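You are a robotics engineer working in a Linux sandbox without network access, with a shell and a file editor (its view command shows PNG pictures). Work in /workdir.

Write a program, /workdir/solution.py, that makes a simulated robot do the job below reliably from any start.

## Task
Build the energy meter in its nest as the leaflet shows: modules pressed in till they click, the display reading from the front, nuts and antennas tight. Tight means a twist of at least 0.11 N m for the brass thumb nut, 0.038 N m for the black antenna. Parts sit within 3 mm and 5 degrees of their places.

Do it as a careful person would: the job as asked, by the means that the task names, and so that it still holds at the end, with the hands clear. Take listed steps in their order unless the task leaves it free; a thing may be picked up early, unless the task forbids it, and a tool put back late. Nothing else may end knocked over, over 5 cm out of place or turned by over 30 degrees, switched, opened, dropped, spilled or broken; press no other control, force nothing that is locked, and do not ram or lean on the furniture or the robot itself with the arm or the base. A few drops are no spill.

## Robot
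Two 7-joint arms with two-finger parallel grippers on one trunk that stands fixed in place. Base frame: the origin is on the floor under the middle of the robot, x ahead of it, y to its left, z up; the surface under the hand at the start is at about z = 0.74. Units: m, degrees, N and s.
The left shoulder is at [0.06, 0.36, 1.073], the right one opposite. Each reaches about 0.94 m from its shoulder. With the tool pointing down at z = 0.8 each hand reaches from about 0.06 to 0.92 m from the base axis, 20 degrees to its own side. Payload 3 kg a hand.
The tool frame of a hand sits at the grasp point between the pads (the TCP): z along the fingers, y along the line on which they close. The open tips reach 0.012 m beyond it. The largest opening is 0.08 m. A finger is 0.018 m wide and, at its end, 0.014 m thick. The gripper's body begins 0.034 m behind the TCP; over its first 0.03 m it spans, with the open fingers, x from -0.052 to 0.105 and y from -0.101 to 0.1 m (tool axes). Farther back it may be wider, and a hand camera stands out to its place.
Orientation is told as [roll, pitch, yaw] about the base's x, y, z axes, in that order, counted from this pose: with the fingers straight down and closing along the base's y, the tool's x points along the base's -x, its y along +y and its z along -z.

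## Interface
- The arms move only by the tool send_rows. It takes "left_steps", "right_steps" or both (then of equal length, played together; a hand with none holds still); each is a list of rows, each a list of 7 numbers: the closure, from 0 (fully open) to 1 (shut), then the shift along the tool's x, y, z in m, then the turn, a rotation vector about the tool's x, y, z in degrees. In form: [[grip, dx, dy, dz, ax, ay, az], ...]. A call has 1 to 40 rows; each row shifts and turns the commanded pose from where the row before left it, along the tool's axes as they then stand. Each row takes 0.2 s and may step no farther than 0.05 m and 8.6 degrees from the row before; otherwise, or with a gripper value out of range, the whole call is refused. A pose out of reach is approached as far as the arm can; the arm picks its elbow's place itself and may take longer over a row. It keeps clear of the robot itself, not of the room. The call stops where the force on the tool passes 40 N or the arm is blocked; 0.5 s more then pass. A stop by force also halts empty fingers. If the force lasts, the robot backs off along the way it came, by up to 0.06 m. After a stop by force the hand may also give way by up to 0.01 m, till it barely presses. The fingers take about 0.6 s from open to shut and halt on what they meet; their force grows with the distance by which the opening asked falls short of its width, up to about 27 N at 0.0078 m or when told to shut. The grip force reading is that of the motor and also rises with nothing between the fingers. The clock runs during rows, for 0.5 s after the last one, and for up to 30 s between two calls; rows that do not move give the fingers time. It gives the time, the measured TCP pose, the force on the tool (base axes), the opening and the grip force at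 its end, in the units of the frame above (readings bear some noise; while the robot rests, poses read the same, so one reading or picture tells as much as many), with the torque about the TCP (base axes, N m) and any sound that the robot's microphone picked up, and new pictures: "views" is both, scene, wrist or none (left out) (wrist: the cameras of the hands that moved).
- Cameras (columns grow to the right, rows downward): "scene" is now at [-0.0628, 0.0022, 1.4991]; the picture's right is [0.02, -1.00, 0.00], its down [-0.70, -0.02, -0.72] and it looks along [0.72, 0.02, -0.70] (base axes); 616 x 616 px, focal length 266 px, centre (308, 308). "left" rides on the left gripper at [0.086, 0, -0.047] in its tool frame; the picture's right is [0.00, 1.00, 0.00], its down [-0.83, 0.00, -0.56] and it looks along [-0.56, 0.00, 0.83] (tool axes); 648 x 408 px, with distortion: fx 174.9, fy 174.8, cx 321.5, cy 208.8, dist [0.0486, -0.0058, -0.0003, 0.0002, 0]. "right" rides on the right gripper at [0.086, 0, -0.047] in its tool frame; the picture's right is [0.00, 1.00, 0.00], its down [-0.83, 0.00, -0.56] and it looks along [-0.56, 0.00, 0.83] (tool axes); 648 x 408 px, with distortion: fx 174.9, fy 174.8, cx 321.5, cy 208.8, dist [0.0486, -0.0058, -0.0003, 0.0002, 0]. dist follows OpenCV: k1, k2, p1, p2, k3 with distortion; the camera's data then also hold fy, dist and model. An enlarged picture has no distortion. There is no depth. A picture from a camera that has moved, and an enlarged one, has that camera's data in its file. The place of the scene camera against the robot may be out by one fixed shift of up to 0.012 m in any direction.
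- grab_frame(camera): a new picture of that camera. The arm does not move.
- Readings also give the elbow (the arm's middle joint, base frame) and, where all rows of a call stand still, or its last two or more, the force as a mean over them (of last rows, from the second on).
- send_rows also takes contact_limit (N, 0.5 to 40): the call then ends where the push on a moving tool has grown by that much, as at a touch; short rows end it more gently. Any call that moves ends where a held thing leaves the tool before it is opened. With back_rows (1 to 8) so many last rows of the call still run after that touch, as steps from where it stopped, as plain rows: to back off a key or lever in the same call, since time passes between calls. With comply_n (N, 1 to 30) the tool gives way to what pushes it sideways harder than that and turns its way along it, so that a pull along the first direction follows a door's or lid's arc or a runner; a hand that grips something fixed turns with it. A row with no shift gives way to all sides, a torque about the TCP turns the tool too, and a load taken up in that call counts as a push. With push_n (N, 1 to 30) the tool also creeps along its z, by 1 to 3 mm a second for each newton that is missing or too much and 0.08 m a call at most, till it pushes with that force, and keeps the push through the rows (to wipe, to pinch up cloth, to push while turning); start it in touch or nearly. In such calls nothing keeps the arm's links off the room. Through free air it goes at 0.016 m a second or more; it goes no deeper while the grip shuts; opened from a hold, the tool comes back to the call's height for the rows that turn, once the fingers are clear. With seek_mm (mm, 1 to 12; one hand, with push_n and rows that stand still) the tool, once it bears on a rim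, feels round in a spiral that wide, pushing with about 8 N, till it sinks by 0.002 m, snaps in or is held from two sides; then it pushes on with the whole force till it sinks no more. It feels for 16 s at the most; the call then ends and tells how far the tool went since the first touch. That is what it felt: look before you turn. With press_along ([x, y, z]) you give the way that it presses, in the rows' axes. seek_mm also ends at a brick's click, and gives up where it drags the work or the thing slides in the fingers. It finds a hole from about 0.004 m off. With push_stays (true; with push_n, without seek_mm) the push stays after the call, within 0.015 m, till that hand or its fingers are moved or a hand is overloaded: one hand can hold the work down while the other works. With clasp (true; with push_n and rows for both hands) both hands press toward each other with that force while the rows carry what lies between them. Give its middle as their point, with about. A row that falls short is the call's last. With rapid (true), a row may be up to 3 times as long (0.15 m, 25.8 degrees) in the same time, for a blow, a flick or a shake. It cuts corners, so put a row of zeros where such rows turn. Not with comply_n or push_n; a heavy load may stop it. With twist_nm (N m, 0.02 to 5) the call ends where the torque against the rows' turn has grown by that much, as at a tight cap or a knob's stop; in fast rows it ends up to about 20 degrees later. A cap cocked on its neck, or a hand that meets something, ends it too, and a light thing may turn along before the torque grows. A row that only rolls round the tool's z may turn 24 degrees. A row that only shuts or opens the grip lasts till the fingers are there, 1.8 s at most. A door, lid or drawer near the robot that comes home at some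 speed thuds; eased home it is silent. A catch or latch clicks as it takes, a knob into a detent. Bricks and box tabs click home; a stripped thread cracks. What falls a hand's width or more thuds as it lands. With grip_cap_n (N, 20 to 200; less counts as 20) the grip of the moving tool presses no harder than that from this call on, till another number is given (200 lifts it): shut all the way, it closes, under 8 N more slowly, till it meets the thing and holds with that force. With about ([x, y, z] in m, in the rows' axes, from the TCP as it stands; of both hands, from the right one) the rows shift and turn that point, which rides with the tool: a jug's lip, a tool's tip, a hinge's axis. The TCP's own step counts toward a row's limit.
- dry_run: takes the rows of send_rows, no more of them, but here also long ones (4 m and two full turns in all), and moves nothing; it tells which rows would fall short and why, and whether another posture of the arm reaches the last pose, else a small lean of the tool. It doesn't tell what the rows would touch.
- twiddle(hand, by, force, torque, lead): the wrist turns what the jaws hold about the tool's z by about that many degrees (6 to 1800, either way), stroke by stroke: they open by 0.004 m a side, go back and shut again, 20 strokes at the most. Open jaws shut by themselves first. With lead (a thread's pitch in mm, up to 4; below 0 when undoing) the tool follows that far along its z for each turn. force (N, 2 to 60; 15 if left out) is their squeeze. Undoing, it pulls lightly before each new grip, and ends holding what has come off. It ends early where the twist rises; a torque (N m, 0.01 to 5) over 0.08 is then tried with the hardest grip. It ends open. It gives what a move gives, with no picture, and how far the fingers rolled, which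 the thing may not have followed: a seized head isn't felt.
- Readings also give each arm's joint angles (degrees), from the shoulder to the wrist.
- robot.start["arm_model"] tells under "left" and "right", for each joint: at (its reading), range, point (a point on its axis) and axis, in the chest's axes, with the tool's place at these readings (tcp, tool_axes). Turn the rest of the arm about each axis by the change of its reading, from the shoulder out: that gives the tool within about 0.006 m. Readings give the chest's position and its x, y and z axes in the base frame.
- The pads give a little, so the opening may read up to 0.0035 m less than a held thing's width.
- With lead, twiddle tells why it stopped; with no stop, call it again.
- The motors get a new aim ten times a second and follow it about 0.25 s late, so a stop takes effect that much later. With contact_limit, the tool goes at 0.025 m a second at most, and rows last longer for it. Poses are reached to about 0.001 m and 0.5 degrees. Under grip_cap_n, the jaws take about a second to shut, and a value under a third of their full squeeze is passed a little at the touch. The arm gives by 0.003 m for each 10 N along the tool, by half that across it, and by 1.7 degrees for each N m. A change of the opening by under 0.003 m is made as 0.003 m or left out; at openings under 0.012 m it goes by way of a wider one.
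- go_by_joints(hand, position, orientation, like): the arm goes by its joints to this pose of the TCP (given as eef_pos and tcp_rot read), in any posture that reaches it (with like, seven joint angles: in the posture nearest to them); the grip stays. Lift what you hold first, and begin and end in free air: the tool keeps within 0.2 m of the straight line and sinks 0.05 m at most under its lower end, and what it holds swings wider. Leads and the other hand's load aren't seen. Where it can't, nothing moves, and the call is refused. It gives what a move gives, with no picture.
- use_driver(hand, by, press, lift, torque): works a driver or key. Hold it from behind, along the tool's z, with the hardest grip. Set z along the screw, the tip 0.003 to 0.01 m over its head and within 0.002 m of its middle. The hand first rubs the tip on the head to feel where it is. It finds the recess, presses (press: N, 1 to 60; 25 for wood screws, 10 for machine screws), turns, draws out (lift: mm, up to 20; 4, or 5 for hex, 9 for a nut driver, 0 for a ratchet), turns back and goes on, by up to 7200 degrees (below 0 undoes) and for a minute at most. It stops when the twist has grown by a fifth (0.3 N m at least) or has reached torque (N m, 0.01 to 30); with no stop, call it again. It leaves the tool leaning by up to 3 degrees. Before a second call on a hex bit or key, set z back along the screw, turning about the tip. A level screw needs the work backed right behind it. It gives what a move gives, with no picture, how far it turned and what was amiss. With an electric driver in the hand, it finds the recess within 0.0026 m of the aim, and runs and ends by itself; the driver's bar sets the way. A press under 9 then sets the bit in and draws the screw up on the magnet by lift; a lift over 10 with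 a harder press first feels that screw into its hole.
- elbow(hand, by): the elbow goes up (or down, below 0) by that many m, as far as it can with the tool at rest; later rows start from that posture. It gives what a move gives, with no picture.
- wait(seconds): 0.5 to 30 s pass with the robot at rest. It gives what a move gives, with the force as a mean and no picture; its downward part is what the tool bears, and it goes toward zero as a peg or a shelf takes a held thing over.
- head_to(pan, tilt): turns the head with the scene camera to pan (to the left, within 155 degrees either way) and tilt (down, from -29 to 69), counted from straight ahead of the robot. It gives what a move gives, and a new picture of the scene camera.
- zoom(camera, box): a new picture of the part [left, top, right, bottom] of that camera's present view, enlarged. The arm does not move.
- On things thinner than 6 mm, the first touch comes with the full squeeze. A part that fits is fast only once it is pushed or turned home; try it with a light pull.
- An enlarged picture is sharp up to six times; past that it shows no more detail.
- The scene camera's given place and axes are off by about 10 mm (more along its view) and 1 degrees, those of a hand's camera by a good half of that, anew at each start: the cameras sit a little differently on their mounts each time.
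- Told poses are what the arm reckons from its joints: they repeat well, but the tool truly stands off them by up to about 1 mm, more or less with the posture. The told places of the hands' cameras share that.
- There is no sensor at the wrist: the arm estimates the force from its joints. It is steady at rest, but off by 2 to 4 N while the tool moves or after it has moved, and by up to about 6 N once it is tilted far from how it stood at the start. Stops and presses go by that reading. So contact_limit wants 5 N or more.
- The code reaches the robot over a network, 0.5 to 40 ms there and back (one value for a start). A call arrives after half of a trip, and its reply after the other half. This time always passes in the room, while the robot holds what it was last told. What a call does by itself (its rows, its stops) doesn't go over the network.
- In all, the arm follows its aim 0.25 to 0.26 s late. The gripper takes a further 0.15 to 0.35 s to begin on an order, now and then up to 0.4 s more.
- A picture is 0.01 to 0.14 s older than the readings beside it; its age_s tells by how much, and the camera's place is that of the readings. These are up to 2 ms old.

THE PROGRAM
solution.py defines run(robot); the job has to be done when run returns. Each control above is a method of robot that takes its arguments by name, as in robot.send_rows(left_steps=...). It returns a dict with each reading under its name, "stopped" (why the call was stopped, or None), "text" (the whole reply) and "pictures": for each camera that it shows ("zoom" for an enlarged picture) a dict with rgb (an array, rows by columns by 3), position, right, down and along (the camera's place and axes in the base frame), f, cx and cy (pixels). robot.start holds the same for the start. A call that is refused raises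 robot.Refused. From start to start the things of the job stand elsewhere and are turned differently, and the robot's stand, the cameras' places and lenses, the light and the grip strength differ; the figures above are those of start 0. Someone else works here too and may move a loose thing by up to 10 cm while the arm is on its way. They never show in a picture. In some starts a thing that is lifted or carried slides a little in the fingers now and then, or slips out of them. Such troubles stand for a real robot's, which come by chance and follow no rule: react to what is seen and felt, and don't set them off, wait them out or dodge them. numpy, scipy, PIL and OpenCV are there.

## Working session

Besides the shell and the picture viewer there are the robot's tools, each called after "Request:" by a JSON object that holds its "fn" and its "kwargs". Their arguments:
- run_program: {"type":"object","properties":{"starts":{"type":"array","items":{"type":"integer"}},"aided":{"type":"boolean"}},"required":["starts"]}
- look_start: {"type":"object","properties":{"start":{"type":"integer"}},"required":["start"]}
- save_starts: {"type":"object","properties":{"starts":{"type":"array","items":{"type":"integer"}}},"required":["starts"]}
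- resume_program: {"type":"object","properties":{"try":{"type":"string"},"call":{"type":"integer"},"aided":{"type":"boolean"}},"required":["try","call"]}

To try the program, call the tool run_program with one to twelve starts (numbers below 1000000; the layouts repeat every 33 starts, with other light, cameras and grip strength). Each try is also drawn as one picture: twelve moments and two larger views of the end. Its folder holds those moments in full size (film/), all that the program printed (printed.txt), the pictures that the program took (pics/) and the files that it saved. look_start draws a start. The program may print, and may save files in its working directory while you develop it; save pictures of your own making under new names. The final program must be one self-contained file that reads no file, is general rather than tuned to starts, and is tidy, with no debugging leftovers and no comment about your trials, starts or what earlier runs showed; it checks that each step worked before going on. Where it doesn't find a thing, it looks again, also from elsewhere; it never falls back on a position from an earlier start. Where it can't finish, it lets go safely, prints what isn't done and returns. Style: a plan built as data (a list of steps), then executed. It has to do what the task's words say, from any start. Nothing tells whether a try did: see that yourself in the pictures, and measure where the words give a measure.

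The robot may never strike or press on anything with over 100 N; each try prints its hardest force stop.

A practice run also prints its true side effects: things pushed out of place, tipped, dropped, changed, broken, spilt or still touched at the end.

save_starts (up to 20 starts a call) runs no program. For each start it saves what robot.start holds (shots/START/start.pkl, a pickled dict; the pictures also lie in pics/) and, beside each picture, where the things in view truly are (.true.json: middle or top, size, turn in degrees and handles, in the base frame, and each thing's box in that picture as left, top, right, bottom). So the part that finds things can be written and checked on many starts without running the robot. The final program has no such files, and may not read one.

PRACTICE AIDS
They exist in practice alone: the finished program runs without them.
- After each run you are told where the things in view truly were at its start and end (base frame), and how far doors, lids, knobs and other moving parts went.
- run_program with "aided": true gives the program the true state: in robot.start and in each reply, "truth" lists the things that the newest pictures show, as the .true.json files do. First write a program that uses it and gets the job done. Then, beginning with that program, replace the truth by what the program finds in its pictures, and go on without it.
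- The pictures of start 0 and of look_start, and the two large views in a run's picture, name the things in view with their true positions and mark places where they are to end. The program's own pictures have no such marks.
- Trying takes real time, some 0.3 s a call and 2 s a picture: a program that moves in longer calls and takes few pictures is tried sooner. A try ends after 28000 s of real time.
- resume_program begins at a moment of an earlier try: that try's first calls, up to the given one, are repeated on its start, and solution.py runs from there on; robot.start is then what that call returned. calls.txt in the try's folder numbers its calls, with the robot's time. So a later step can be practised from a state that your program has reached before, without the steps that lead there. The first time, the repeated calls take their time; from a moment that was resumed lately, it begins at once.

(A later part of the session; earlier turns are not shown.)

View /tmp/m.png

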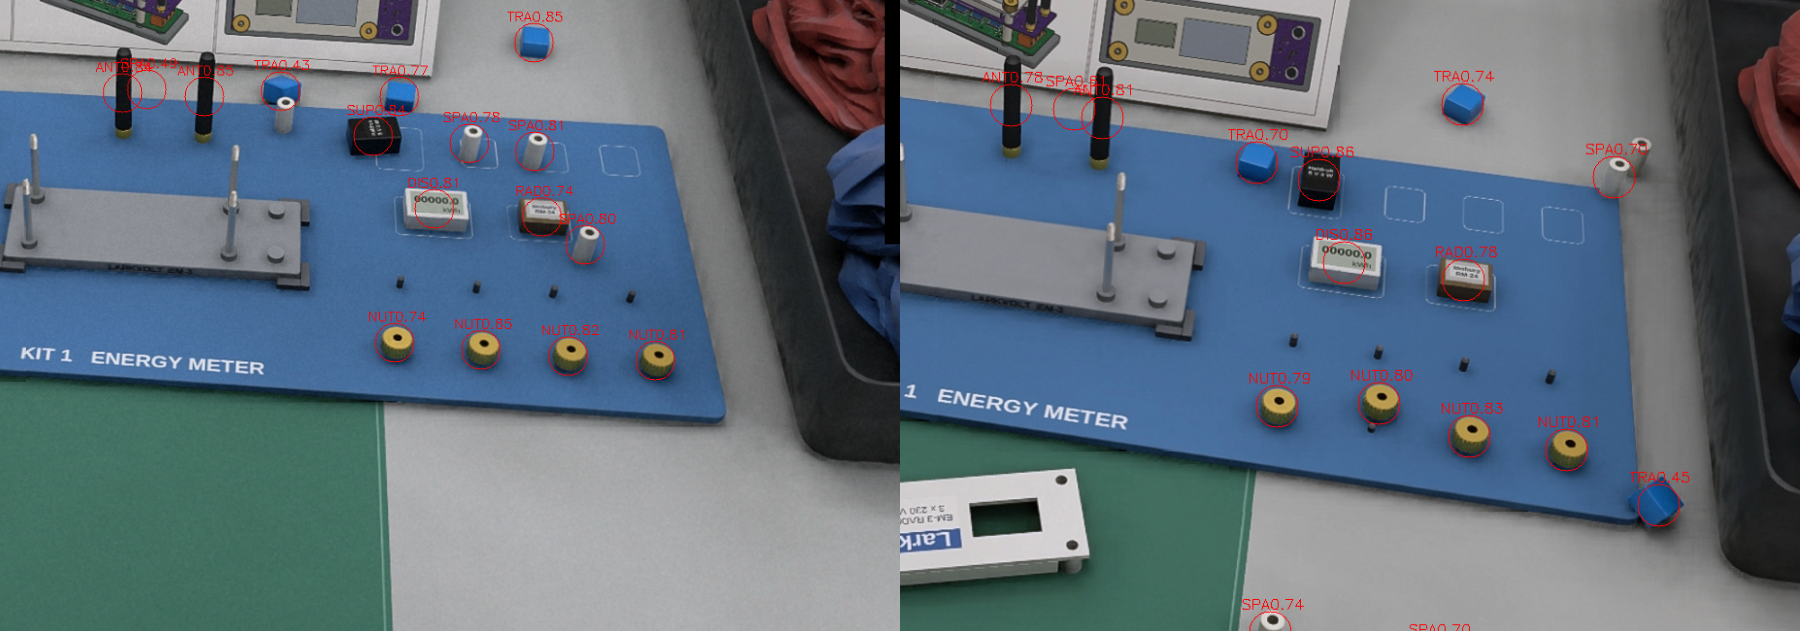

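```bash
cd /workdir/dev; ls; wc -l src/*; cat src/50_finding.py
```

```text
all.sh
ba.py
ba0.pkl
ba2.py
ba_tmp.pkl
base0.py
build.sh
calls.py
d_all.py
d_cal.py
d_collect.py
d_el.py
d_ex.py
d_exp.py
d_exp2.py
d_first.py
d_mix.py
d_reach.py
d_res.py
dv.py
e1.py
e2.py
e3.py
ed.py
ef.py
fq.pkl
geo.py
jn.py
lay.py
lg
lib.py
lq
m1.py
m2.py
m3.py
m4.py
m5.py
m6.py
m7.py
m8.py
m9.py
mont.py
ov.py
p
rec.py
res.sh
smoke.py
src
src_023
src_024
src_025
src_028
st.py
t_aside.py
t_bf.py
t_bias.py
t_blind.py
t_cal.py
t_cal2.py
t_catch.py
t_close.py
t_col.py
t_cor.py
t_cv.py
t_dist.py
t_el.py
t_ex.py
t_ex2.py
t_feas.py
t_flip.py
t_free.py
t_hn.py
t_hold.py
t_j.py
t_lf.py
t_loc.py
t_locb.py
t_mark.py
t_mk.py
t_mock.py
t_pair.py
t_pair2.py
t_pl.py
t_pl2.py
t_plan.py
t_prof.py
t_ref.py
t_rk.py
t_sh.py
t_slip.py
t_slips.py
t_sp.py
t_sunk.py
t_survey.py
t_sv.py
t_sv2.py
t_sw.py
t_sz.py
t_sz2.py
t_time.py
t_tri.py
t_truth.py
t_w.py
   105 src/10_frames.py
    52 src/15_solids.py
   261 src/20_pictures.py
   279 src/30_arm.py
   173 src/40_parts.py
    80 src/45_bench.py
   257 src/50_finding.py
   193 src/60_planning.py
   296 src/70_workplace.py
   447 src/80_job.py
  2143 total
# ---------------------------------------------------------------- finding things in pictures

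def seen_edges(edges):
    """The edges of a shape as fit_pose asks for them."""
    return lambda view, pose: edges(apply(inv(pose), view.eye))


def resting(kind, attitude, floor):
    """The pose of a part that is turned so and touches the floor under its origin."""
    pose = attitude.copy()
    pose[:3, 3] = floor - UP * (kind.hull @ attitude[2, :3]).min()
    return pose


def squared(kind, pose):
    """The pose of a lying round part, spun about its axis so that its y is level; any other pose as it is."""
    if not kind.round or abs(pose[2, 2]) > 0.95:
        return pose
    return pose @ turn("z", np.degrees(np.arctan2(pose[2, 1], pose[2, 0])))


class Matcher:
    """Slides a part's outline and colours over a picture, up to reach mm from a place."""

    def __init__(self, kind, view, centre, reach, grain=None):
        self.kind, self.grain = kind, grain or max(0.6, kind.radius / 36)
        self.step = np.degrees(2.5 * self.grain / kind.radius)
        self.patch = view.aimed_at(centre, reach + 1.3 * kind.radius + 6, self.grain)
        self.slack = int(reach / self.grain)
        self.hsv = cv2.cvtColor(self.patch.rgb, cv2.COLOR_RGB2HSV)
        self.tints = [test(self.hsv) for test, _ in kind.colours]

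    @cached_property
    def windows(self):
        layers = np.concatenate([self.patch.edge_maps, self.tints], dtype=np.float32)
        return np.lib.stride_tricks.sliding_window_view(layers, 2 * (2 * self.slack + 1,), (1, 2))

    def gather(self, layer, pixels):
        column, row = np.clip(np.rint(pixels).astype(int) - self.slack, 0, self.windows.shape[1] - 1).T
        return self.windows[layer, row, column].mean(0)

    def scores(self, pose):
        """How well the picture shows a part that lies so, for each shift of it by whole pixels."""
        pixels, normals = edge_normals(self.patch, placed(pose, self.kind.edges(apply(inv(pose), self.patch.eye))))
        tint = [self.gather(DIRECTIONS + i, self.patch.pixels(apply(pose, points))) for i, (_, points) in enumerate(self.kind.colours)]
        return self.gather(direction_bins(normals), pixels) * (0.15 + 0.85 * tint[0]) * (0.5 + 0.5 * sum(tint) / len(tint))

    def match(self, pose):
        """The best place for a part that is turned so and lies that high."""
        patch, score = self.patch, self.scores(pose)
        row, column = np.unravel_index(score.argmax(), score.shape)
        found = pose.copy()
        found[:3, 3] = patch.at_height(patch.pixels(pose[:3, 3]) + [column - self.slack, row - self.slack], pose[2, 3])
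        return Fit(found, float(score.max()))

    def level(self, floor):
        """The best match for each way in which the part can rest on a level floor."""
        kind, out = self.kind, []
        for rest in kind.rests:
            period = 1 if kind.round and rest[2, 2] > 0.9 else 360 if kind.round or kind.flat else 180
            poses = [resting(kind, turn("z", yaw) @ rest, floor) for yaw in np.arange(0, period, 1.5 * self.step)]
            for pose in poses:
                pose[:3, 3] = self.patch.at_height(self.patch.centre, pose[2, 3])
            out.append(best(map(self.match, poses)))
        return out

    def tilted(self, fit):
        """Improve a match by tipping and lifting the part."""
        steps = np.array(list(itertools.product((0,), (0,), *4 * [(-1, 0, 1)]))) * [0, 0, 0.06 * self.kind.radius, 1.5, 1.5, 1]
        for size in (1, 1, 0.5):
            fit = best(self.match(nudged(fit.pose, size * step * np.repeat([1, self.step], 3))) for step in steps)
        return fit


def best(fits):
    return max(fits, key=lambda fit: fit.share)


def mosaic(views):
    """One picture made of several that a camera took from one place."""
    f = max(view.f for view in views)
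    flat = np.vstack([(np.array([(0, 0), view.rgb.shape[1::-1]]) - view.centre) / view.f for view in views])
    width, height = (np.ptp(flat, axis=0) * f).astype(int)
    out = View(np.zeros((height, width, 3), np.float32), views[0].pose, f, -flat.min(0) * f)
    for view in views:
        scale = f / view.f
        warp = np.c_[scale * np.eye(2), out.centre - scale * view.centre]
        cv2.warpAffine(view.rgb, warp, (width, height), out.rgb, cv2.INTER_LINEAR, cv2.BORDER_TRANSPARENT)
    return out


def blobs(view, ground):
    """Places where the picture differs from what lies round about, the plainest first."""
    middle = view.at_height(np.array(view.rgb.shape[1::-1]) / 2, ground.tops[0])
    shrink = min(0.8 / view.scale(middle), 1.0)
    small = cv2.resize(np.clip(view.tones * 14, 0, 255).astype(np.uint8), None, fx=shrink, fy=shrink, interpolation=cv2.INTER_AREA)
    odd = cv2.GaussianBlur(np.linalg.norm(small.astype(np.float32) - cv2.medianBlur(small, 41), axis=2), (0, 0), 3)
    rows, columns = np.nonzero((odd == ndimage.maximum_filter(odd, 9)) & (odd > 5))
    order = np.argsort(-odd[rows, columns])
    return ground.places(view, (np.c_[columns, rows][order] + 0.5) / shrink)


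def detect(kind, view, ground, places, known):
    """The parts of a kind that the picture shows near the places, the likeliest first; known is a solid of other things."""
    found, tried = [], np.empty((0, 3))
    reach = 1.1 * kind.radius + 2 if kind is not ANTENNA else 25
    for place in places[~hidden(places, view.eye, known)]:
        if within(ground.bench @ OPEN_TABLE, place) and np.all(np.linalg.norm(tried - place, axis=1) > 0.5 * reach):
            tried = np.vstack([tried, place])
            matcher = Matcher(kind, view, place, reach)
            if all(tint.sum() * matcher.grain ** 2 > area for tint, area in zip(matcher.tints, (0.3 * kind.radius ** 2, 12))):
                fit = best(matcher.level(ground.under(place)))
                if fit.share > 0.2:
                    middle = fit.pose[:3, 3]
                    found.append(best(Matcher(kind, view, middle, 0.2 * kind.radius + 3).level(ground.under(middle))))
    out = []
    for fit in sorted(found, key=lambda fit: -fit.share):
        if kind.flat and not out:
            fit = Matcher(kind, view, fit.pose[:3, 3], 20).tilted(fit)
            fit.pose = ground.surfaced(kind, fit.pose, view.eye)
        beyond = fit.pose[:3, 3] + 40 * unit(fit.pose[:3, 3] - view.eye)
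        if not any(hidden(beyond[None], view.eye, other.pose @ kind.solid)[0] for other in out):
            out += [fit] * (not hidden(raised(fit.pose, 15 * kind.flat)[None, :3, 3], view.eye, known)[0])
    return out


def locate(kind, view, ground, place, reach):
    """The pose of a loose part that rests within reach mm of a place in a close picture."""
    def fitted(pose):
        pose = fit_pose([view], seen_edges(kind.edges), pose, spread, matcher.grain * np.array([2.5, 1.5, 1])).pose
        fit = fit_pose([view], seen_edges(kind.edges), pose, spread, (0.7, 0.5, 0.4))
        return Fit(fit.pose, fit.share * matcher.match(fit.pose).share)

    place = best(Matcher(kind, view, place, reach).level(ground.under(place))).pose[:3, 3]
    matcher, spread = Matcher(kind, view, place, 0.2 * kind.radius + 3), [9, 9, 0.6, 0.05, 0.05, 9]
    if kind.flat:
        return locate_board(kind, view, matcher, ground.under(place))
    starts = [fit.pose for fit in matcher.level(ground.under(place))]
    return best(map(fitted, starts + [pose @ turn("x", 90) for pose in starts if kind is TRANSFORMER and abs(pose[2, 0]) > 0.9]))


def attitudes(kind, step):
    """Turns that are about step degrees apart and cover all the ways in which a part can stand, lie or lean."""
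    count = int(41253 / step ** 2)
    axes = [turn("z", 137.508 * i) @ turn("y", np.degrees(np.arccos(1 - (2 * i + 1) / count))) for i in range(count)]
    return [axis @ turn("z", a) for axis in axes for a in np.arange(0, 1 if kind.round else 180, step)]


def sweep(kind, views, place, reach, grain, step):
    """For each attitude of a part, the place within reach at which the pictures together show it best; the likeliest first."""
    matchers = [Matcher(kind, view, place, 1.3 * reach, grain) for view in views]
    points, cells, fits = place + spots(*3 * [np.arange(-reach, reach, grain)]), [], []
    for matcher in matchers:
        columns, rows = np.rint(matcher.patch.pixels(points) - matcher.patch.centre).astype(int).T + matcher.slack
        cells.append(np.ravel_multi_index((rows, columns), 2 * [2 * matcher.slack + 1], mode="clip"))
    for attitude in attitudes(kind, step):
        score = sum(np.sqrt(matcher.scores(shift(*place) @ attitude)).take(some) for matcher, some in zip(matchers, cells))
        fits.append(Fit(shift(*points[score.argmax()]) @ attitude, score.max()))
    return [fit.pose for fit in sorted(fits, key=lambda fit: -fit.share)]


def triangulate(kind, views, pose):
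    """The pose of a small part that is somewhere near the one given, from pictures that were taken from different sides."""
    def fitted(start, spread=(9, 9, 9, 9, 9, 9)):
        fit = fit_pose(views, seen_edges(kind.edges), start, spread, (3, 2, 1.5, 1, 0.7, 0.5, 0.4), play=0.6)
        matches = [Matcher(kind, view, fit.pose[:3, 3], 2).match(fit.pose).share for view in views]
        return Fit(fit.pose, fit.share * np.prod(matches) ** (1 / len(views)))

    size = min(kind.radius, 22)
    place = sweep(kind, views, pose[:3, 3], 24, size / 8, 500 / max(kind.radius, 20))[0][:3, 3]
    anew = best(map(fitted, [pose, *sweep(kind, views, place, 0.5 * size, size / 14, 300 / max(kind.radius, 20))[:12]]))
    kept = fitted(pose, (2, 2, 0.2, 0.05, 0.05, 3))
    return anew if anew.share > 1.12 * kept.share else Fit(kept.pose, max(anew.share, kept.share))


def locate_board(kind, view, matcher, floor):
    """The pose of a board, which may lie on rails or lean on other things."""
    level = [matcher.level(floor + height * UP)[0] for height in (0, 6, 12, 18)]
    poses = [fit.pose for fit in level + [matcher.tilted(fit) for fit in level[::2]]]
    poses = [fit_pose([view], seen_edges(kind.edges), pose, [9, 9, 9, 8, 8, 9], reaches).pose
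             for pose in poses for reaches in ((7, 4, 2.5, 1.5, 1, 0.7), (3, 2, 1.5, 1, 0.7))]
    return refine(kind, view, max(poses, key=lambda pose: agreement(kind, view, pose)))


def likeliest(view, edges, pose, reach, step, yaws=0):
    """The pose shifted along its x and y by up to reach, and turned by the yaws; those that suit the picture best come first."""
    edges = edges(apply(inv(pose), view.eye))
    edges, shifts = edges[view.shows(apply(pose, edges[:, :3]))], np.arange(-reach, reach + 0.1, step)
    poses = [pose @ shift(x, y, 0) @ turn("z", yaw) for x, y, yaw in spots(shifts, shifts, yaws)]
    support = edge_support(view, edges, poses, max(0.8 * step * view.scale(pose[:3, 3]), 1.5))
    return [poses[i] for i in np.argsort(-support)]


def refine(kind, view, pose):
    """The pose of a part, improved by one more picture."""
    def fitted(start, spread):
        return fit_pose([view], seen_edges(kind.edges), pose, spread, (2, 1.5, 1, 0.7, 0.5)[not kind.flat:], start=start).pose

    if kind.flat:
        starts = [pose, *likeliest(view, kind.edges, pose, 9.6, 1.2, np.arange(-3, 4))[:4]]
        return best(Fit(found, agreement(kind, view, found)) for found in (fitted(start, [5, 5, 2, 1.5, 1.5, 3]) for start in starts))
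    tilt = 0.05 if np.abs(pose[2, :3]).max() > np.cos(np.radians(0.5)) else 2
    seen = Matcher(kind, view, pose[:3, 3], 4).match(pose)
    return Fit(fitted(seen.pose, [2, 2, 1, tilt, tilt, 3]), seen.share)


def agreement(kind, view, pose):
    """How much better than by chance the picture shows the edges of a board that lies so."""
    edges = placed(pose, kind.edges(apply(inv(pose), view.eye)))
    pixels, normals = edge_normals(view, edges[view.shows(edges[:, :3])])
    columns, rows = np.rint(pixels).astype(int).T
    return 1.6 * (view.edge_maps[direction_bins(normals), rows, columns].sum() / max(len(rows), 0.4 * len(edges)) - 0.5)


def held_pose(kind, view, pose):
    """The pose of a part in the fingers: about the one given, unless it has slid down or swung about their closing line."""
    def slid(x, z, pitch, yaw=0):
        return view.tool @ shift(x, 0, z + 7) @ turn("y", pitch) @ turn("z", yaw) @ shift(0, 0, -7) @ inv(view.tool)

    def fitted(x, z, pitch, yaw=0):
        fit = fit_pose([view], seen_edges(kind.edges), slid(0, z, pitch) @ pose, spread, (1.5, 1, 0.6, 0.4),
                       view.tool, slid(x, z, pitch, yaw) @ pose)
        distance, turned = apart(fit.pose, pose)
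        return Fit(fit.pose, fit.share - 0.04 * min(distance + turned / 2, 4))

    edges = placed(pose, kind.edges(apply(inv(pose), view.eye)))
    edges = edges[view.shows(edges[:, :3])]
    spread = [1, 0.5, 1, 1, 1, 1] if kind.flat else [0.6, 0.3, 1, 0.3, 0.7, 0.3]
    pitches = np.arange(-40, 41) * np.degrees(1 / kind.radius)
    slides = spots(np.arange(-4, 4.1) if kind.flat else 0, np.arange(-3, 8, 0.7), pitches[np.abs(pitches) < 21])
    support = edge_support(view, edges, [slid(*slide) for slide in slides], max(0.4 * view.scale(pose[:3, 3]), 1.5))
    slides = [(0, 0, 0), (-1.5, 0, 0), (1.5, 0, 0), *slides[np.argsort(-support)[:4]]]
    return best(fitted(*slide, yaw) for slide in slides for yaw in ((0, -1, 1) if kind.flat else (0,)))


def mark_evidence(kind, view, pose):
    """How strongly what the picture shows of a part's top speaks for, or against, its lying so."""
    top = pose @ shift(0, 0, kind.hull[:, 2].max())
    if kind.round:
        points = apply(top, spots(*2 * [np.arange(-0.9, 1, 0.3)], 0)[:, None, None] + kind.mark[:, None, None] * arc((0, 0, 0), 1, 24)[:, :3])
    else:
        height, width = np.array(kind.mark.shape) + 20
        x, y = np.meshgrid(np.arange(width) - width / 2, height / 2 - np.arange(height))
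        points = apply(top, np.stack([x, y, 0 * x], -1) * MARK_GRAIN)
    facing = unit(view.eye - top[:3, 3]) @ top[:3, 2] * view.shows(points.reshape(-1, 3)[::61]).mean() ** 2
    if facing < 0.25:
        return 0.0
    face = sample(view.tones, view.pixels(points)).mean(-1)
    if kind.round:
        score = min(2 * np.log(0.1 * kind.hull[:, 0].max() / (np.percentile(np.ptp(face, axis=1), 85, axis=1).min() + 0.01)), 2)
    else:
        face = cv2.GaussianBlur(face, (0, 0), 1)
        ink = cv2.GaussianBlur(np.abs(face - ndimage.median_filter(face, footprint=np.indices((33, 33)).sum(0) % 5 == 0)), (0, 0), 2)
        score = (cv2.matchTemplate(ink, kind.mark, cv2.TM_CCOEFF_NORMED).max() - 0.28) / 0.08
    return (facing - 0.25) * max(score, -1.5)
```

```bash
cd /workdir/dev; cat src/80_job.py
```

```text
# ---------------------------------------------------------------- the job

@dataclass
class Step:
    """What is done with a part: its place in the nest's frame, how far above that it first meets the meter, and its thread."""
    action: str
    kind: Kind = None
    at: tuple = None
    entry: float = 0.0
    torque: float = 0.0
    lead: float = 0.0
    turns: float = 0.0

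    def __str__(self):
        return f"{self.action.replace('_', ' ')} {self.kind.name if self.kind else ''}".strip()


PLAN = [
    Step("take_bearings"),
    Step("survey"),
    Step("set_aside", ANTENNA),
    Step("lay", POWER, (0, 0, 6.4), 52.2),
    Step("press", SUPPLY, (-54, 0, 14.4), 4.5),
    *(Step("press", TRANSFORMER, (x, 0, 15.9), 4.5) for x in (-22, 2, 26)),
    *(Step("lay", SPACER, (*stud, 18.4), 50.6) for stud in STUDS),
    Step("lay", LOGIC, (0, 0, 32), 26.6),
    Step("press", DISPLAY, (-48, 0, 38.5), 4.5),
    Step("press", RADIO, (22, 0, 38.2), 4.5),
    Step("lay", COVER, (-15, 0, 50), 25),
    *(Step("screw", NUT, (*stud, 56.5), 7, 0.11, 0.8, 6) for stud in STUDS),
    *(Step("screw", ANTENNA, (*post, 74), 5.5, 0.038, 0.7, 3) for post in POSTS),
]
STAGES = spots((-205, -265, -325), np.arange(-240, 241, 60), 0)
ASIDE = spots(np.arange(-350, -159, 20), np.arange(-460, 461, 20), 0)
NEAR_ENOUGH = 156.0  # along the bench's x: a small part that lies here is just clear of the mat
PROBES = [shift(x, y) for x, y in ((0, 0), (0, 0), (0, -1.1), (0, 1.1), (-1.1, 0), (1.1, 0), (-1, -1), (1, 1), (-1, 1), (1, -1))]
HOVER = 40.0
TRIES = 14


class Job(Workplace):
    """Carries out the steps of the plan."""

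    def strain_over(self, places):
        """How hard it is for the better arm to take something that stands at each of the places."""
        return np.min([arm.strain(np.array([tool_pose(place + 30 * UP) for place in places])) for arm in self.sighted], axis=0)

    def stages(self, part):
        """Free places on the front of the table, first those that are near, easy to reach and have room round them."""
        places = apply(self.bench, STAGES)
        room = free_room(places, self.obstacles(part)[2:])
        cost = np.linalg.norm(places - part.pose[:3, 3], axis=1) - 4 * room + 1000 * np.maximum(self.strain_over(places) - 0.8, 0)
        free = (room > part.kind.radius + (5 if part.kind.flat else 25)) & (STAGES[:, 0] - part.kind.radius > TABLE_EDGE)
        return [places[i] for i in np.argsort(cost) if free[i]]

    def choose(self, kind):
        """The loose part of a kind that stands most in the way, unless it is harder to get at than another."""
        if self.missing(kind):
            self.search(kind)
        parts = [part for part in self.loose if part.kind is kind]
        if not parts:
            raise Trouble(f"no {kind.name} is to be seen")
        return min(parts, key=lambda part: (part.setbacks, np.linalg.norm(part.pose[:3, 3] - self.nest[:3, 3])))

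    def fetch(self, part, target, fitting):
        """Take a part so that it can be put at the target, if need be by setting it down and taking it anew."""
        for _ in range(9):
            self.inspect(part)
            move = self.next_move(part, target, fitting)
            if move and self.reach_for(part, move):
                self.take(part, move)
                if move.last:
                    return
                self.set_down(move.goal)
        raise Trouble(f"the {part.kind.name} does not come to lie right")

    def next_move(self, part, target, fitting):
        """The next move of a part toward the target; None where another part had to be put out of the way first."""
        def exact(*but):
            return plan_move(self.arms, part.kind, part.pose, target, fitting, stages, self.obstacles(part, *but))

        def rough(*but):
            return plan_rough_move(self.arms, part.kind, part.pose, stages, self.obstacles(part, *but))

        def distance(other):
            return min(np.linalg.norm((other.pose - pose)[:3, 3]) for pose in (part.pose, target)) - other.kind.radius

        def good(move):
            return move and move.cost < np.inf and not (far and move.arm.strain(part.pose @ move.grasp[None])[0] > 1)

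        stages = self.stages(part)[:6]
        small = not part.kind.flat and part.kind is not ANTENNA
        far = small and apply(inv(self.bench), part.pose[:3, 3])[0] > NEAR_ENOUGH + 25
        near = sorted((other for other in self.loose if other is not part and not other.setbacks and distance(other) < 110), key=distance)[:4]
        for plan in (exact, rough):
            if good(move := plan()):
                return move
            part.setbacks += 1
            for others in [[other] for other in near] + [near] * (len(near) > 1):
                if good(plan(*others)):
                    return self.put_aside(others[0])
        self.forgive()
        if far or small and self.attempt > 1:
            self.rake(part)
        raise Trouble(f"no hand gets at the {part.kind.name} where it was")

    def rake(self, part):
        """Draw a part that no hand gets at nearer, with the foot of an antenna."""
        floor, rod = self.ground().under(part.pose[:3, 3]), self.choose(ANTENNA)
        length = np.clip(apply(inv(self.bench), floor)[0] - NEAR_ENOUGH, 25, 70) + 4
        strokes = np.array([-length * (self.bench @ turn("z", a))[:3, 0] for a in (0, 10, -10, 20, -20, 30, -30)])
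        strokes = strokes[np.argsort(-free_room(floor + strokes, self.obstacles(part)[2:]), kind="stable")]
        self.fetch(rod, shift(*floor + (-220, 0, 110)), True)
        arm = self.move.arm
        arm.settle()
        self.check_hold()
        stroke, start = plan_stroke(arm, self.move.grasp, part.solid, floor, strokes, self.obstacles(part))
        self.travel(arm, raised(start, 30))
        arm.feel(start, 8)
        arm.feel(shift(*stroke) @ arm.aim, 8)
        arm.go(raised(arm.aim, 30), step=10)
        self.loose.remove(part)
        self.last_seen[part.kind] = floor + stroke
        self.set_down(rod.pose)

    def reach_for(self, part, move):
        """Bring the open fingers over a part; whether it lies the way that the move was planned for."""
        arm, planned = move.arm, part.pose
        arm.opening = min(move.width + 2 * ROOM, FULL_GAP)
        for pose in (move.goal, part.pose):
            self.way(arm, pose @ move.grasp)
        self.travel(arm, raised(part.pose @ move.grasp, HOVER))
        arm.settle()
        if not arm.blind:
            self.look_again(arm, part)
        return np.all(np.array(apart(planned, part.pose)) < (10 if part.kind.flat else 5, 8))

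    def take(self, part, move):
        arm, tool, part.views = move.arm, part.pose @ move.grasp, []
        arm.go(raised(tool, HOVER - 3))
        touched = arm.feel(tool, 9)
        if arm.pose[2, 3] - tool[2, 3] > (2 if touched else 4):
            arm.shunned.append(tool)
            raise Trouble(f"the fingers do not get down to the {part.kind.name}")
        if touched:
            arm.go(raised(arm.pose, 0.8))
        arm.settle()
        move.grasp = move.grasp @ shift(*apply(inv(tool), arm.pose[:3, 3]) * [1, 0, 1])
        arm.grip(0, rows=3)
        self.held, self.move = part, move
        if not self.holds():
            arm.shunned.append(tool)
            raise Trouble(f"the fingers missed the {part.kind.name}")
        move.begun = part.kind in (NUT, ANTENNA) and move.last and within(move.goal @ box(3, 3, 10), part.pose[:3, 3])
        if not move.begun:
            arm.go(raised(arm.aim, 25), step=10)
        if not move.rough and not -4 < arm.gap - move.width < 1.5:
            move.rough = True
            raise Trouble(f"the {part.kind.name} sits askew in the fingers")

    def holds(self):
        return self.move.arm.gap > 3

    def check_grip(self):
        if not self.holds():
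            raise Trouble(f"the {self.held.kind.name} has slipped from the fingers")

    def check_hold(self):
        """Find how the held part sits in the fingers; the picture that shows it."""
        arm, part = self.move.arm, self.held
        self.check_grip()
        view = self.picture(arm, corners(arm.pose @ inv(self.move.grasp) @ box(*(np.abs(part.kind.hull).max(0) + 7))))
        fit = held_pose(part.look, view, view.tool @ inv(self.move.grasp))
        if fit.share < 0.25:
            self.move.rough = True
            raise Trouble(f"the {part.kind.name} sits askew in the fingers")
        self.move.grasp = inv(fit.pose) @ view.tool
        return view

    def release(self):
        arm, part = self.move.arm, self.held
        part.pose = arm.pose @ inv(self.move.grasp)
        self.held = None
        arm.grip(min(max(self.move.width, arm.gap) + 2 * ROOM, FULL_GAP), rows=3)
        arm.go(raised(arm.aim, 25), step=10)

    def set_down(self, goal):
        move = self.move
        self.travel(move.arm, raised(goal @ move.grasp, 20))
        move.arm.settle()
        if not move.rough:
            self.check_hold()
        move.arm.feel(raised(goal @ move.grasp, -3 if move.rough else -0.8), 6, step=2)
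        self.check_grip()
        self.release()

    def put_back(self):
        """Lay the held part on a stage, the way up that it lay when it was taken, or else back where it lay."""
        part, move = self.held, self.move
        goals = np.array([resting(part.kind, spin @ squared(part.kind, part.pose), floor) @ inv(squared(part.kind, part.pose)) @ part.pose
                          for floor in self.stages(part) for spin in SPINS[::2]] + [part.pose])
        costs = hand_costs([move.arm], goals @ move.grasp, np.full(len(goals), move.width + 2 * ROOM), self.obstacles())[0]
        costs[-1] = 99
        self.set_down(goals[np.argmin(costs + np.arange(len(goals)) / 120)])

    def set_aside(self, step):
        """Stand the antennas well away from everything else, for near the nest they block the hands."""
        while np.linalg.norm((part := self.choose(step.kind)).pose[:3, 3] - self.nest[:3, 3]) < 150:
            self.put_aside(part)

    def put_aside(self, part):
        """Bring a part to a free place that is within reach, and far from the stages and from parts of other kinds."""
        places, room = apply(self.bench, ASIDE), max(part.kind.radius + 6, 45)
        others = np.concatenate([[self.bench @ box((-330, 0), 150, 40)], *(other.solid for other in self.loose if other.kind is not part.kind)])
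        cost = (900 * np.maximum(self.strain_over(places + 40 * UP) - 0.72, 0) - free_room(places, others) - 0.3 * np.abs(ASIDE[:, 1])
                + 40 * np.maximum(room - np.minimum(free_room(places, self.obstacles(part)[2:]), ASIDE[:, 0] - TABLE_EDGE), 0))
        self.fetch(part, resting(part.kind, turn("z", heading(part.pose)), places[cost.argmin()]), False)
        self.set_down(self.move.goal)

    def approaches(self, step):
        """Fetch a part and, a few times over, hold it just above its place; each time, the tool's pose at which it is home."""
        base = Part(NEST, self.nest)
        if step.action == "press" or step.kind is ANTENNA:
            base = [part for part in self.fitted if part.kind in (POWER, LOGIC)][-1]
        self.fetch(self.choose(step.kind), self.nest @ shift(*step.at), True)
        for _ in range(3):
            home = self.align(step, base)
            yield home
            self.move.arm.go(raised(home, step.entry + 5), step=10)
        raise Trouble(f"the {step.kind.name} does not go into its place")

    def align(self, step, base):
        """Bring the held part over its place on the base, by pictures of both; the tool's pose at which it is home."""
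        move, arm, pose, views = self.move, self.move.arm, base.pose, []
        place, whole = inv(base.pose) @ move.goal, box(97, 34, (0, 57 * (base.kind is NEST)))
        if move.begun:
            return raised(arm.pose, (move.goal - self.held.pose)[2, 3])

        def noted(view):
            view.screen = np.concatenate([view.screen, view.tool @ inv(move.grasp) @ step.kind.solid])
            return view

        if step.kind.flat:
            self.travel(arm, shift(*self.bench[:3, :3] @ (-110, 0, step.entry + 20)) @ move.goal @ move.grasp)
            arm.settle()
            self.check_hold()
            views.append(noted(self.picture(arm, corners(pose @ whole))))
        for _ in range(3):
            self.travel(arm, raised(pose @ place @ move.grasp, step.entry + 6))
            arm.settle()
            seen = [noted(self.check_hold())] + (views or [noted(self.picture(arm, corners(pose @ whole)))])
            pose = fit_pose(seen, seen_edges(base.kind.edges), base.pose, [1.5, 1.5, 1, 0.1, 0.1, 0.5], (2.5, 1.5, 1, 0.6, 0.4)).pose
            home = pose @ place @ move.grasp
            if angle(home[:3, 2], -UP) > 4 or step.kind.round and np.linalg.norm((home - pose @ place)[:2, 3]) > 2:
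                raise Trouble(f"the {step.kind.name} has turned in the fingers")
            if apart(arm.pose, raised(home, step.entry + 6))[0] < 3:
                break
        arm.go(raised(home, step.entry + 4))
        arm.settle()
        return home

    def over(self, home):
        """How far the working hand is above the pose at which its part is home."""
        return self.move.arm.pose[2, 3] - home[2, 3]

    def count_in(self, part):
        part.pose = self.move.goal
        self.loose.remove(part)
        self.fitted.append(part)

    def check_place(self, part):
        """See that a part lies in its place: from where the hand is, and failing that from other sides."""
        arm, part.pose = self.move.arm, self.move.goal
        arm.settle()
        for yaw in (None, 0, 120):
            if yaw is not None:
                arm = self.visit(self.handiest(part.pose[:3, 3]), part.pose[:3, 3], 130 + part.kind.radius, yaw, 28, part)
            fit = refine(part.look, self.close_up(arm, part), part.pose)
            if fit.share > SEEN / 2 and (max(apart(fit.pose, part.pose)) < 3.5 or not part.kind.flat):
                return
        raise Trouble(f"the {part.kind.name} is not seen in its place")

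    def lay(self, step):
        """Lower a part over the studs till it rests on what is under it."""
        if self.missing(step.kind) and self.slid_home(step):
            return
        for home in self.approaches(step):
            arm, part = self.move.arm, self.held
            if self.thread(step, home):
                for _ in range(4):
                    arm.feel(raised(arm.aim, home[2, 3] - 1 - arm.aim[2, 3]), 10)
                    arm.settle()
                    self.check_grip()
                    if self.over(home) < 2.5:
                        self.release()
                        self.check_place(part)
                        return self.count_in(part)

    def slid_home(self, step):
        """Whether a missing part has slipped from the fingers into its place; a board that lies on the studs is noted as loose."""
        kind, place = step.kind, self.nest @ shift(*step.at)
        part, perched = Part(kind, place), raised(place, step.entry)
        self.regard(part, place[:3, 3], 40)
        fit = refine(kind, part.views[0], place)
        if fit.share > 1.6 * SEEN and apart(fit.pose, place)[0] < 3:
            self.fitted.append(part)
        elif kind.flat:
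            fit = refine(kind, part.views[0], Matcher(kind, part.views[0], perched[:3, 3], 24).match(perched).pose)
            if fit.share > 1.6 * SEEN:
                part.pose = fit.pose
                self.loose.append(part)
        return part in self.fitted

    def thread(self, step, home):
        """Bring the held part down over the tips of the studs, after each catch a little to another side; whether it went on."""
        arm, grasp = self.move.arm, self.move.grasp
        for _ in range(4):
            aim = PROBES[self.catches % len(PROBES)] @ home
            if self.catches:
                arm.go(raised(aim, step.entry + 4))
            arm.feel(raised(aim, step.entry - 5), 10, step=1.5)
            arm.settle()
            caught = self.over(home) > step.entry - 3
            if caught or step.kind.flat:
                self.check_hold()
            swung = apart(grasp, self.move.grasp)[1] > 2
            if not caught and not swung:
                return True
            self.catches += 1
            if swung:
                break
            arm.go(raised(arm.aim, 4))
        return False

    def press(self, step):
        """Press a module into its socket till it clicks: in the fingers, and failing that with their tips."""
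        for home in self.approaches(step):
            arm, part = self.move.arm, self.held
            arm.clicked = False
            arm.feel(home, 7, step=1)
            arm.push(28, seek_mm=3)
            self.check_grip()
            if arm.clicked or self.over(home) < 2:
                self.release()
                if not arm.clicked:
                    self.press_top(arm, part)
                return self.count_in(part)

    def press_top(self, arm, part):
        top = raised(part.pose, part.kind.hull[:, 2].max() + TIP)[:3, 3]
        touching = tool_pose(top, tool_angles(arm.aim)[0])
        arm.opening = 2
        arm.go(raised(touching, 8), step=4)
        arm.feel(raised(touching, -3), 7, step=1.5)
        arm.push(30)
        arm.go(raised(arm.aim, 25), step=10)
        if not arm.clicked:
            raise Trouble(f"the {part.kind.name} does not click")

    def screw(self, step):
        """Set a nut or an antenna on its thread and turn it till it is tight."""
        for home in self.approaches(step):
            arm, part = self.move.arm, self.held
            arm.feel(home, 5, step=1)
            arm.push(8, seek_mm=2)
            self.check_grip()
            if self.move.begun or self.over(home) < step.entry - 0.6:
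                self.held, part.pose = None, arm.pose @ inv(self.move.grasp)
                rolled = self.tighten(step, part, home)
                if self.move.begun or rolled > 0.6 * 360 * step.turns:
                    arm.rise(25)
                    return self.count_in(part)
                arm.twist(-rolled - 720, 1.4 * step.torque, -step.lead)
                arm.grip(0, rows=3)
                self.held = part

    def tighten(self, step, part, home):
        """Turn a part till it has stood up to its torque twice running; how far the fingers rolled."""
        arm = self.move.arm
        start, rolled, stops = arm.pose[:3, 3], 0, 0
        for _ in range(10):
            seated = stops or rolled > 360 * (step.turns + 1)
            turned, tight = arm.twist(300 if seated else 900, (1.2 if seated else 1.4) * step.torque, step.lead)
            if arm.gap < self.move.width:
                self.lose(part, start)
                raise Trouble(f"the {part.kind.name} has fallen off its thread")
            rolled, stops = rolled + turned, stops + 1 if tight else 0
            if stops == 2:
                return rolled
            height = max(start[2] - step.lead * rolled / 360, home[2, 3])
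            arm.play(arm.path([tool_pose((*start[:2], height), tool_angles(arm.aim)[0])], 10))
        raise Failure(f"the {step.kind.name} does not get tight")

    def recover(self):
        """Lift the hands clear, and lay down what is still held."""
        for part in self.loose:
            part.views = []
        for arm in self.arms:
            if not arm.parked:
                arm.settle()
                if self.held and arm is self.move.arm and not self.holds():
                    self.lose(self.held, arm.pose[:3, 3])
                if self.held and self.move.begun:
                    self.release()
                arm.rise(np.clip(TABLE_HEIGHT + 120 - arm.aim[2, 3], 5, 60))
        if self.held:
            self.put_back()

    def forgive(self):
        for arm in self.arms:
            arm.shunned.clear()

    def carry_out(self, step):
        """Do a step, and after trouble try it again; whether it got done."""
        self.forgive()
        self.catches = 0
        for self.attempt in range(TRIES):
            try:
                if self.attempt:
                    self.recover()
                getattr(self, step.action)(*[step] * bool(step.kind))
                return True
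            except Exception as trouble:
                print(f"{step}: {trouble}")
                if isinstance(trouble, Failure):
                    break
        return False

    def withdraw(self):
        """Leave the work with empty hands; what can't be put back is lowered till it touches something."""
        for attempt in range(0 if self.bench is None else 4):
            try:
                if self.held and attempt > 1:
                    self.move.arm.feel(raised(self.move.arm.aim, TABLE_HEIGHT - self.move.arm.aim[2, 3]), 6)
                    self.release()
                if attempt or self.held:
                    self.recover()
                return self.park()
            except Exception as trouble:
                print(f"withdraw: {trouble}")


def run(robot):
    job = Job(robot)
    undone = list(itertools.dropwhile(job.carry_out, PLAN))
    job.withdraw()
    print("Not done: " + ", ".join(map(str, undone)) if undone else "The meter is built.")
```

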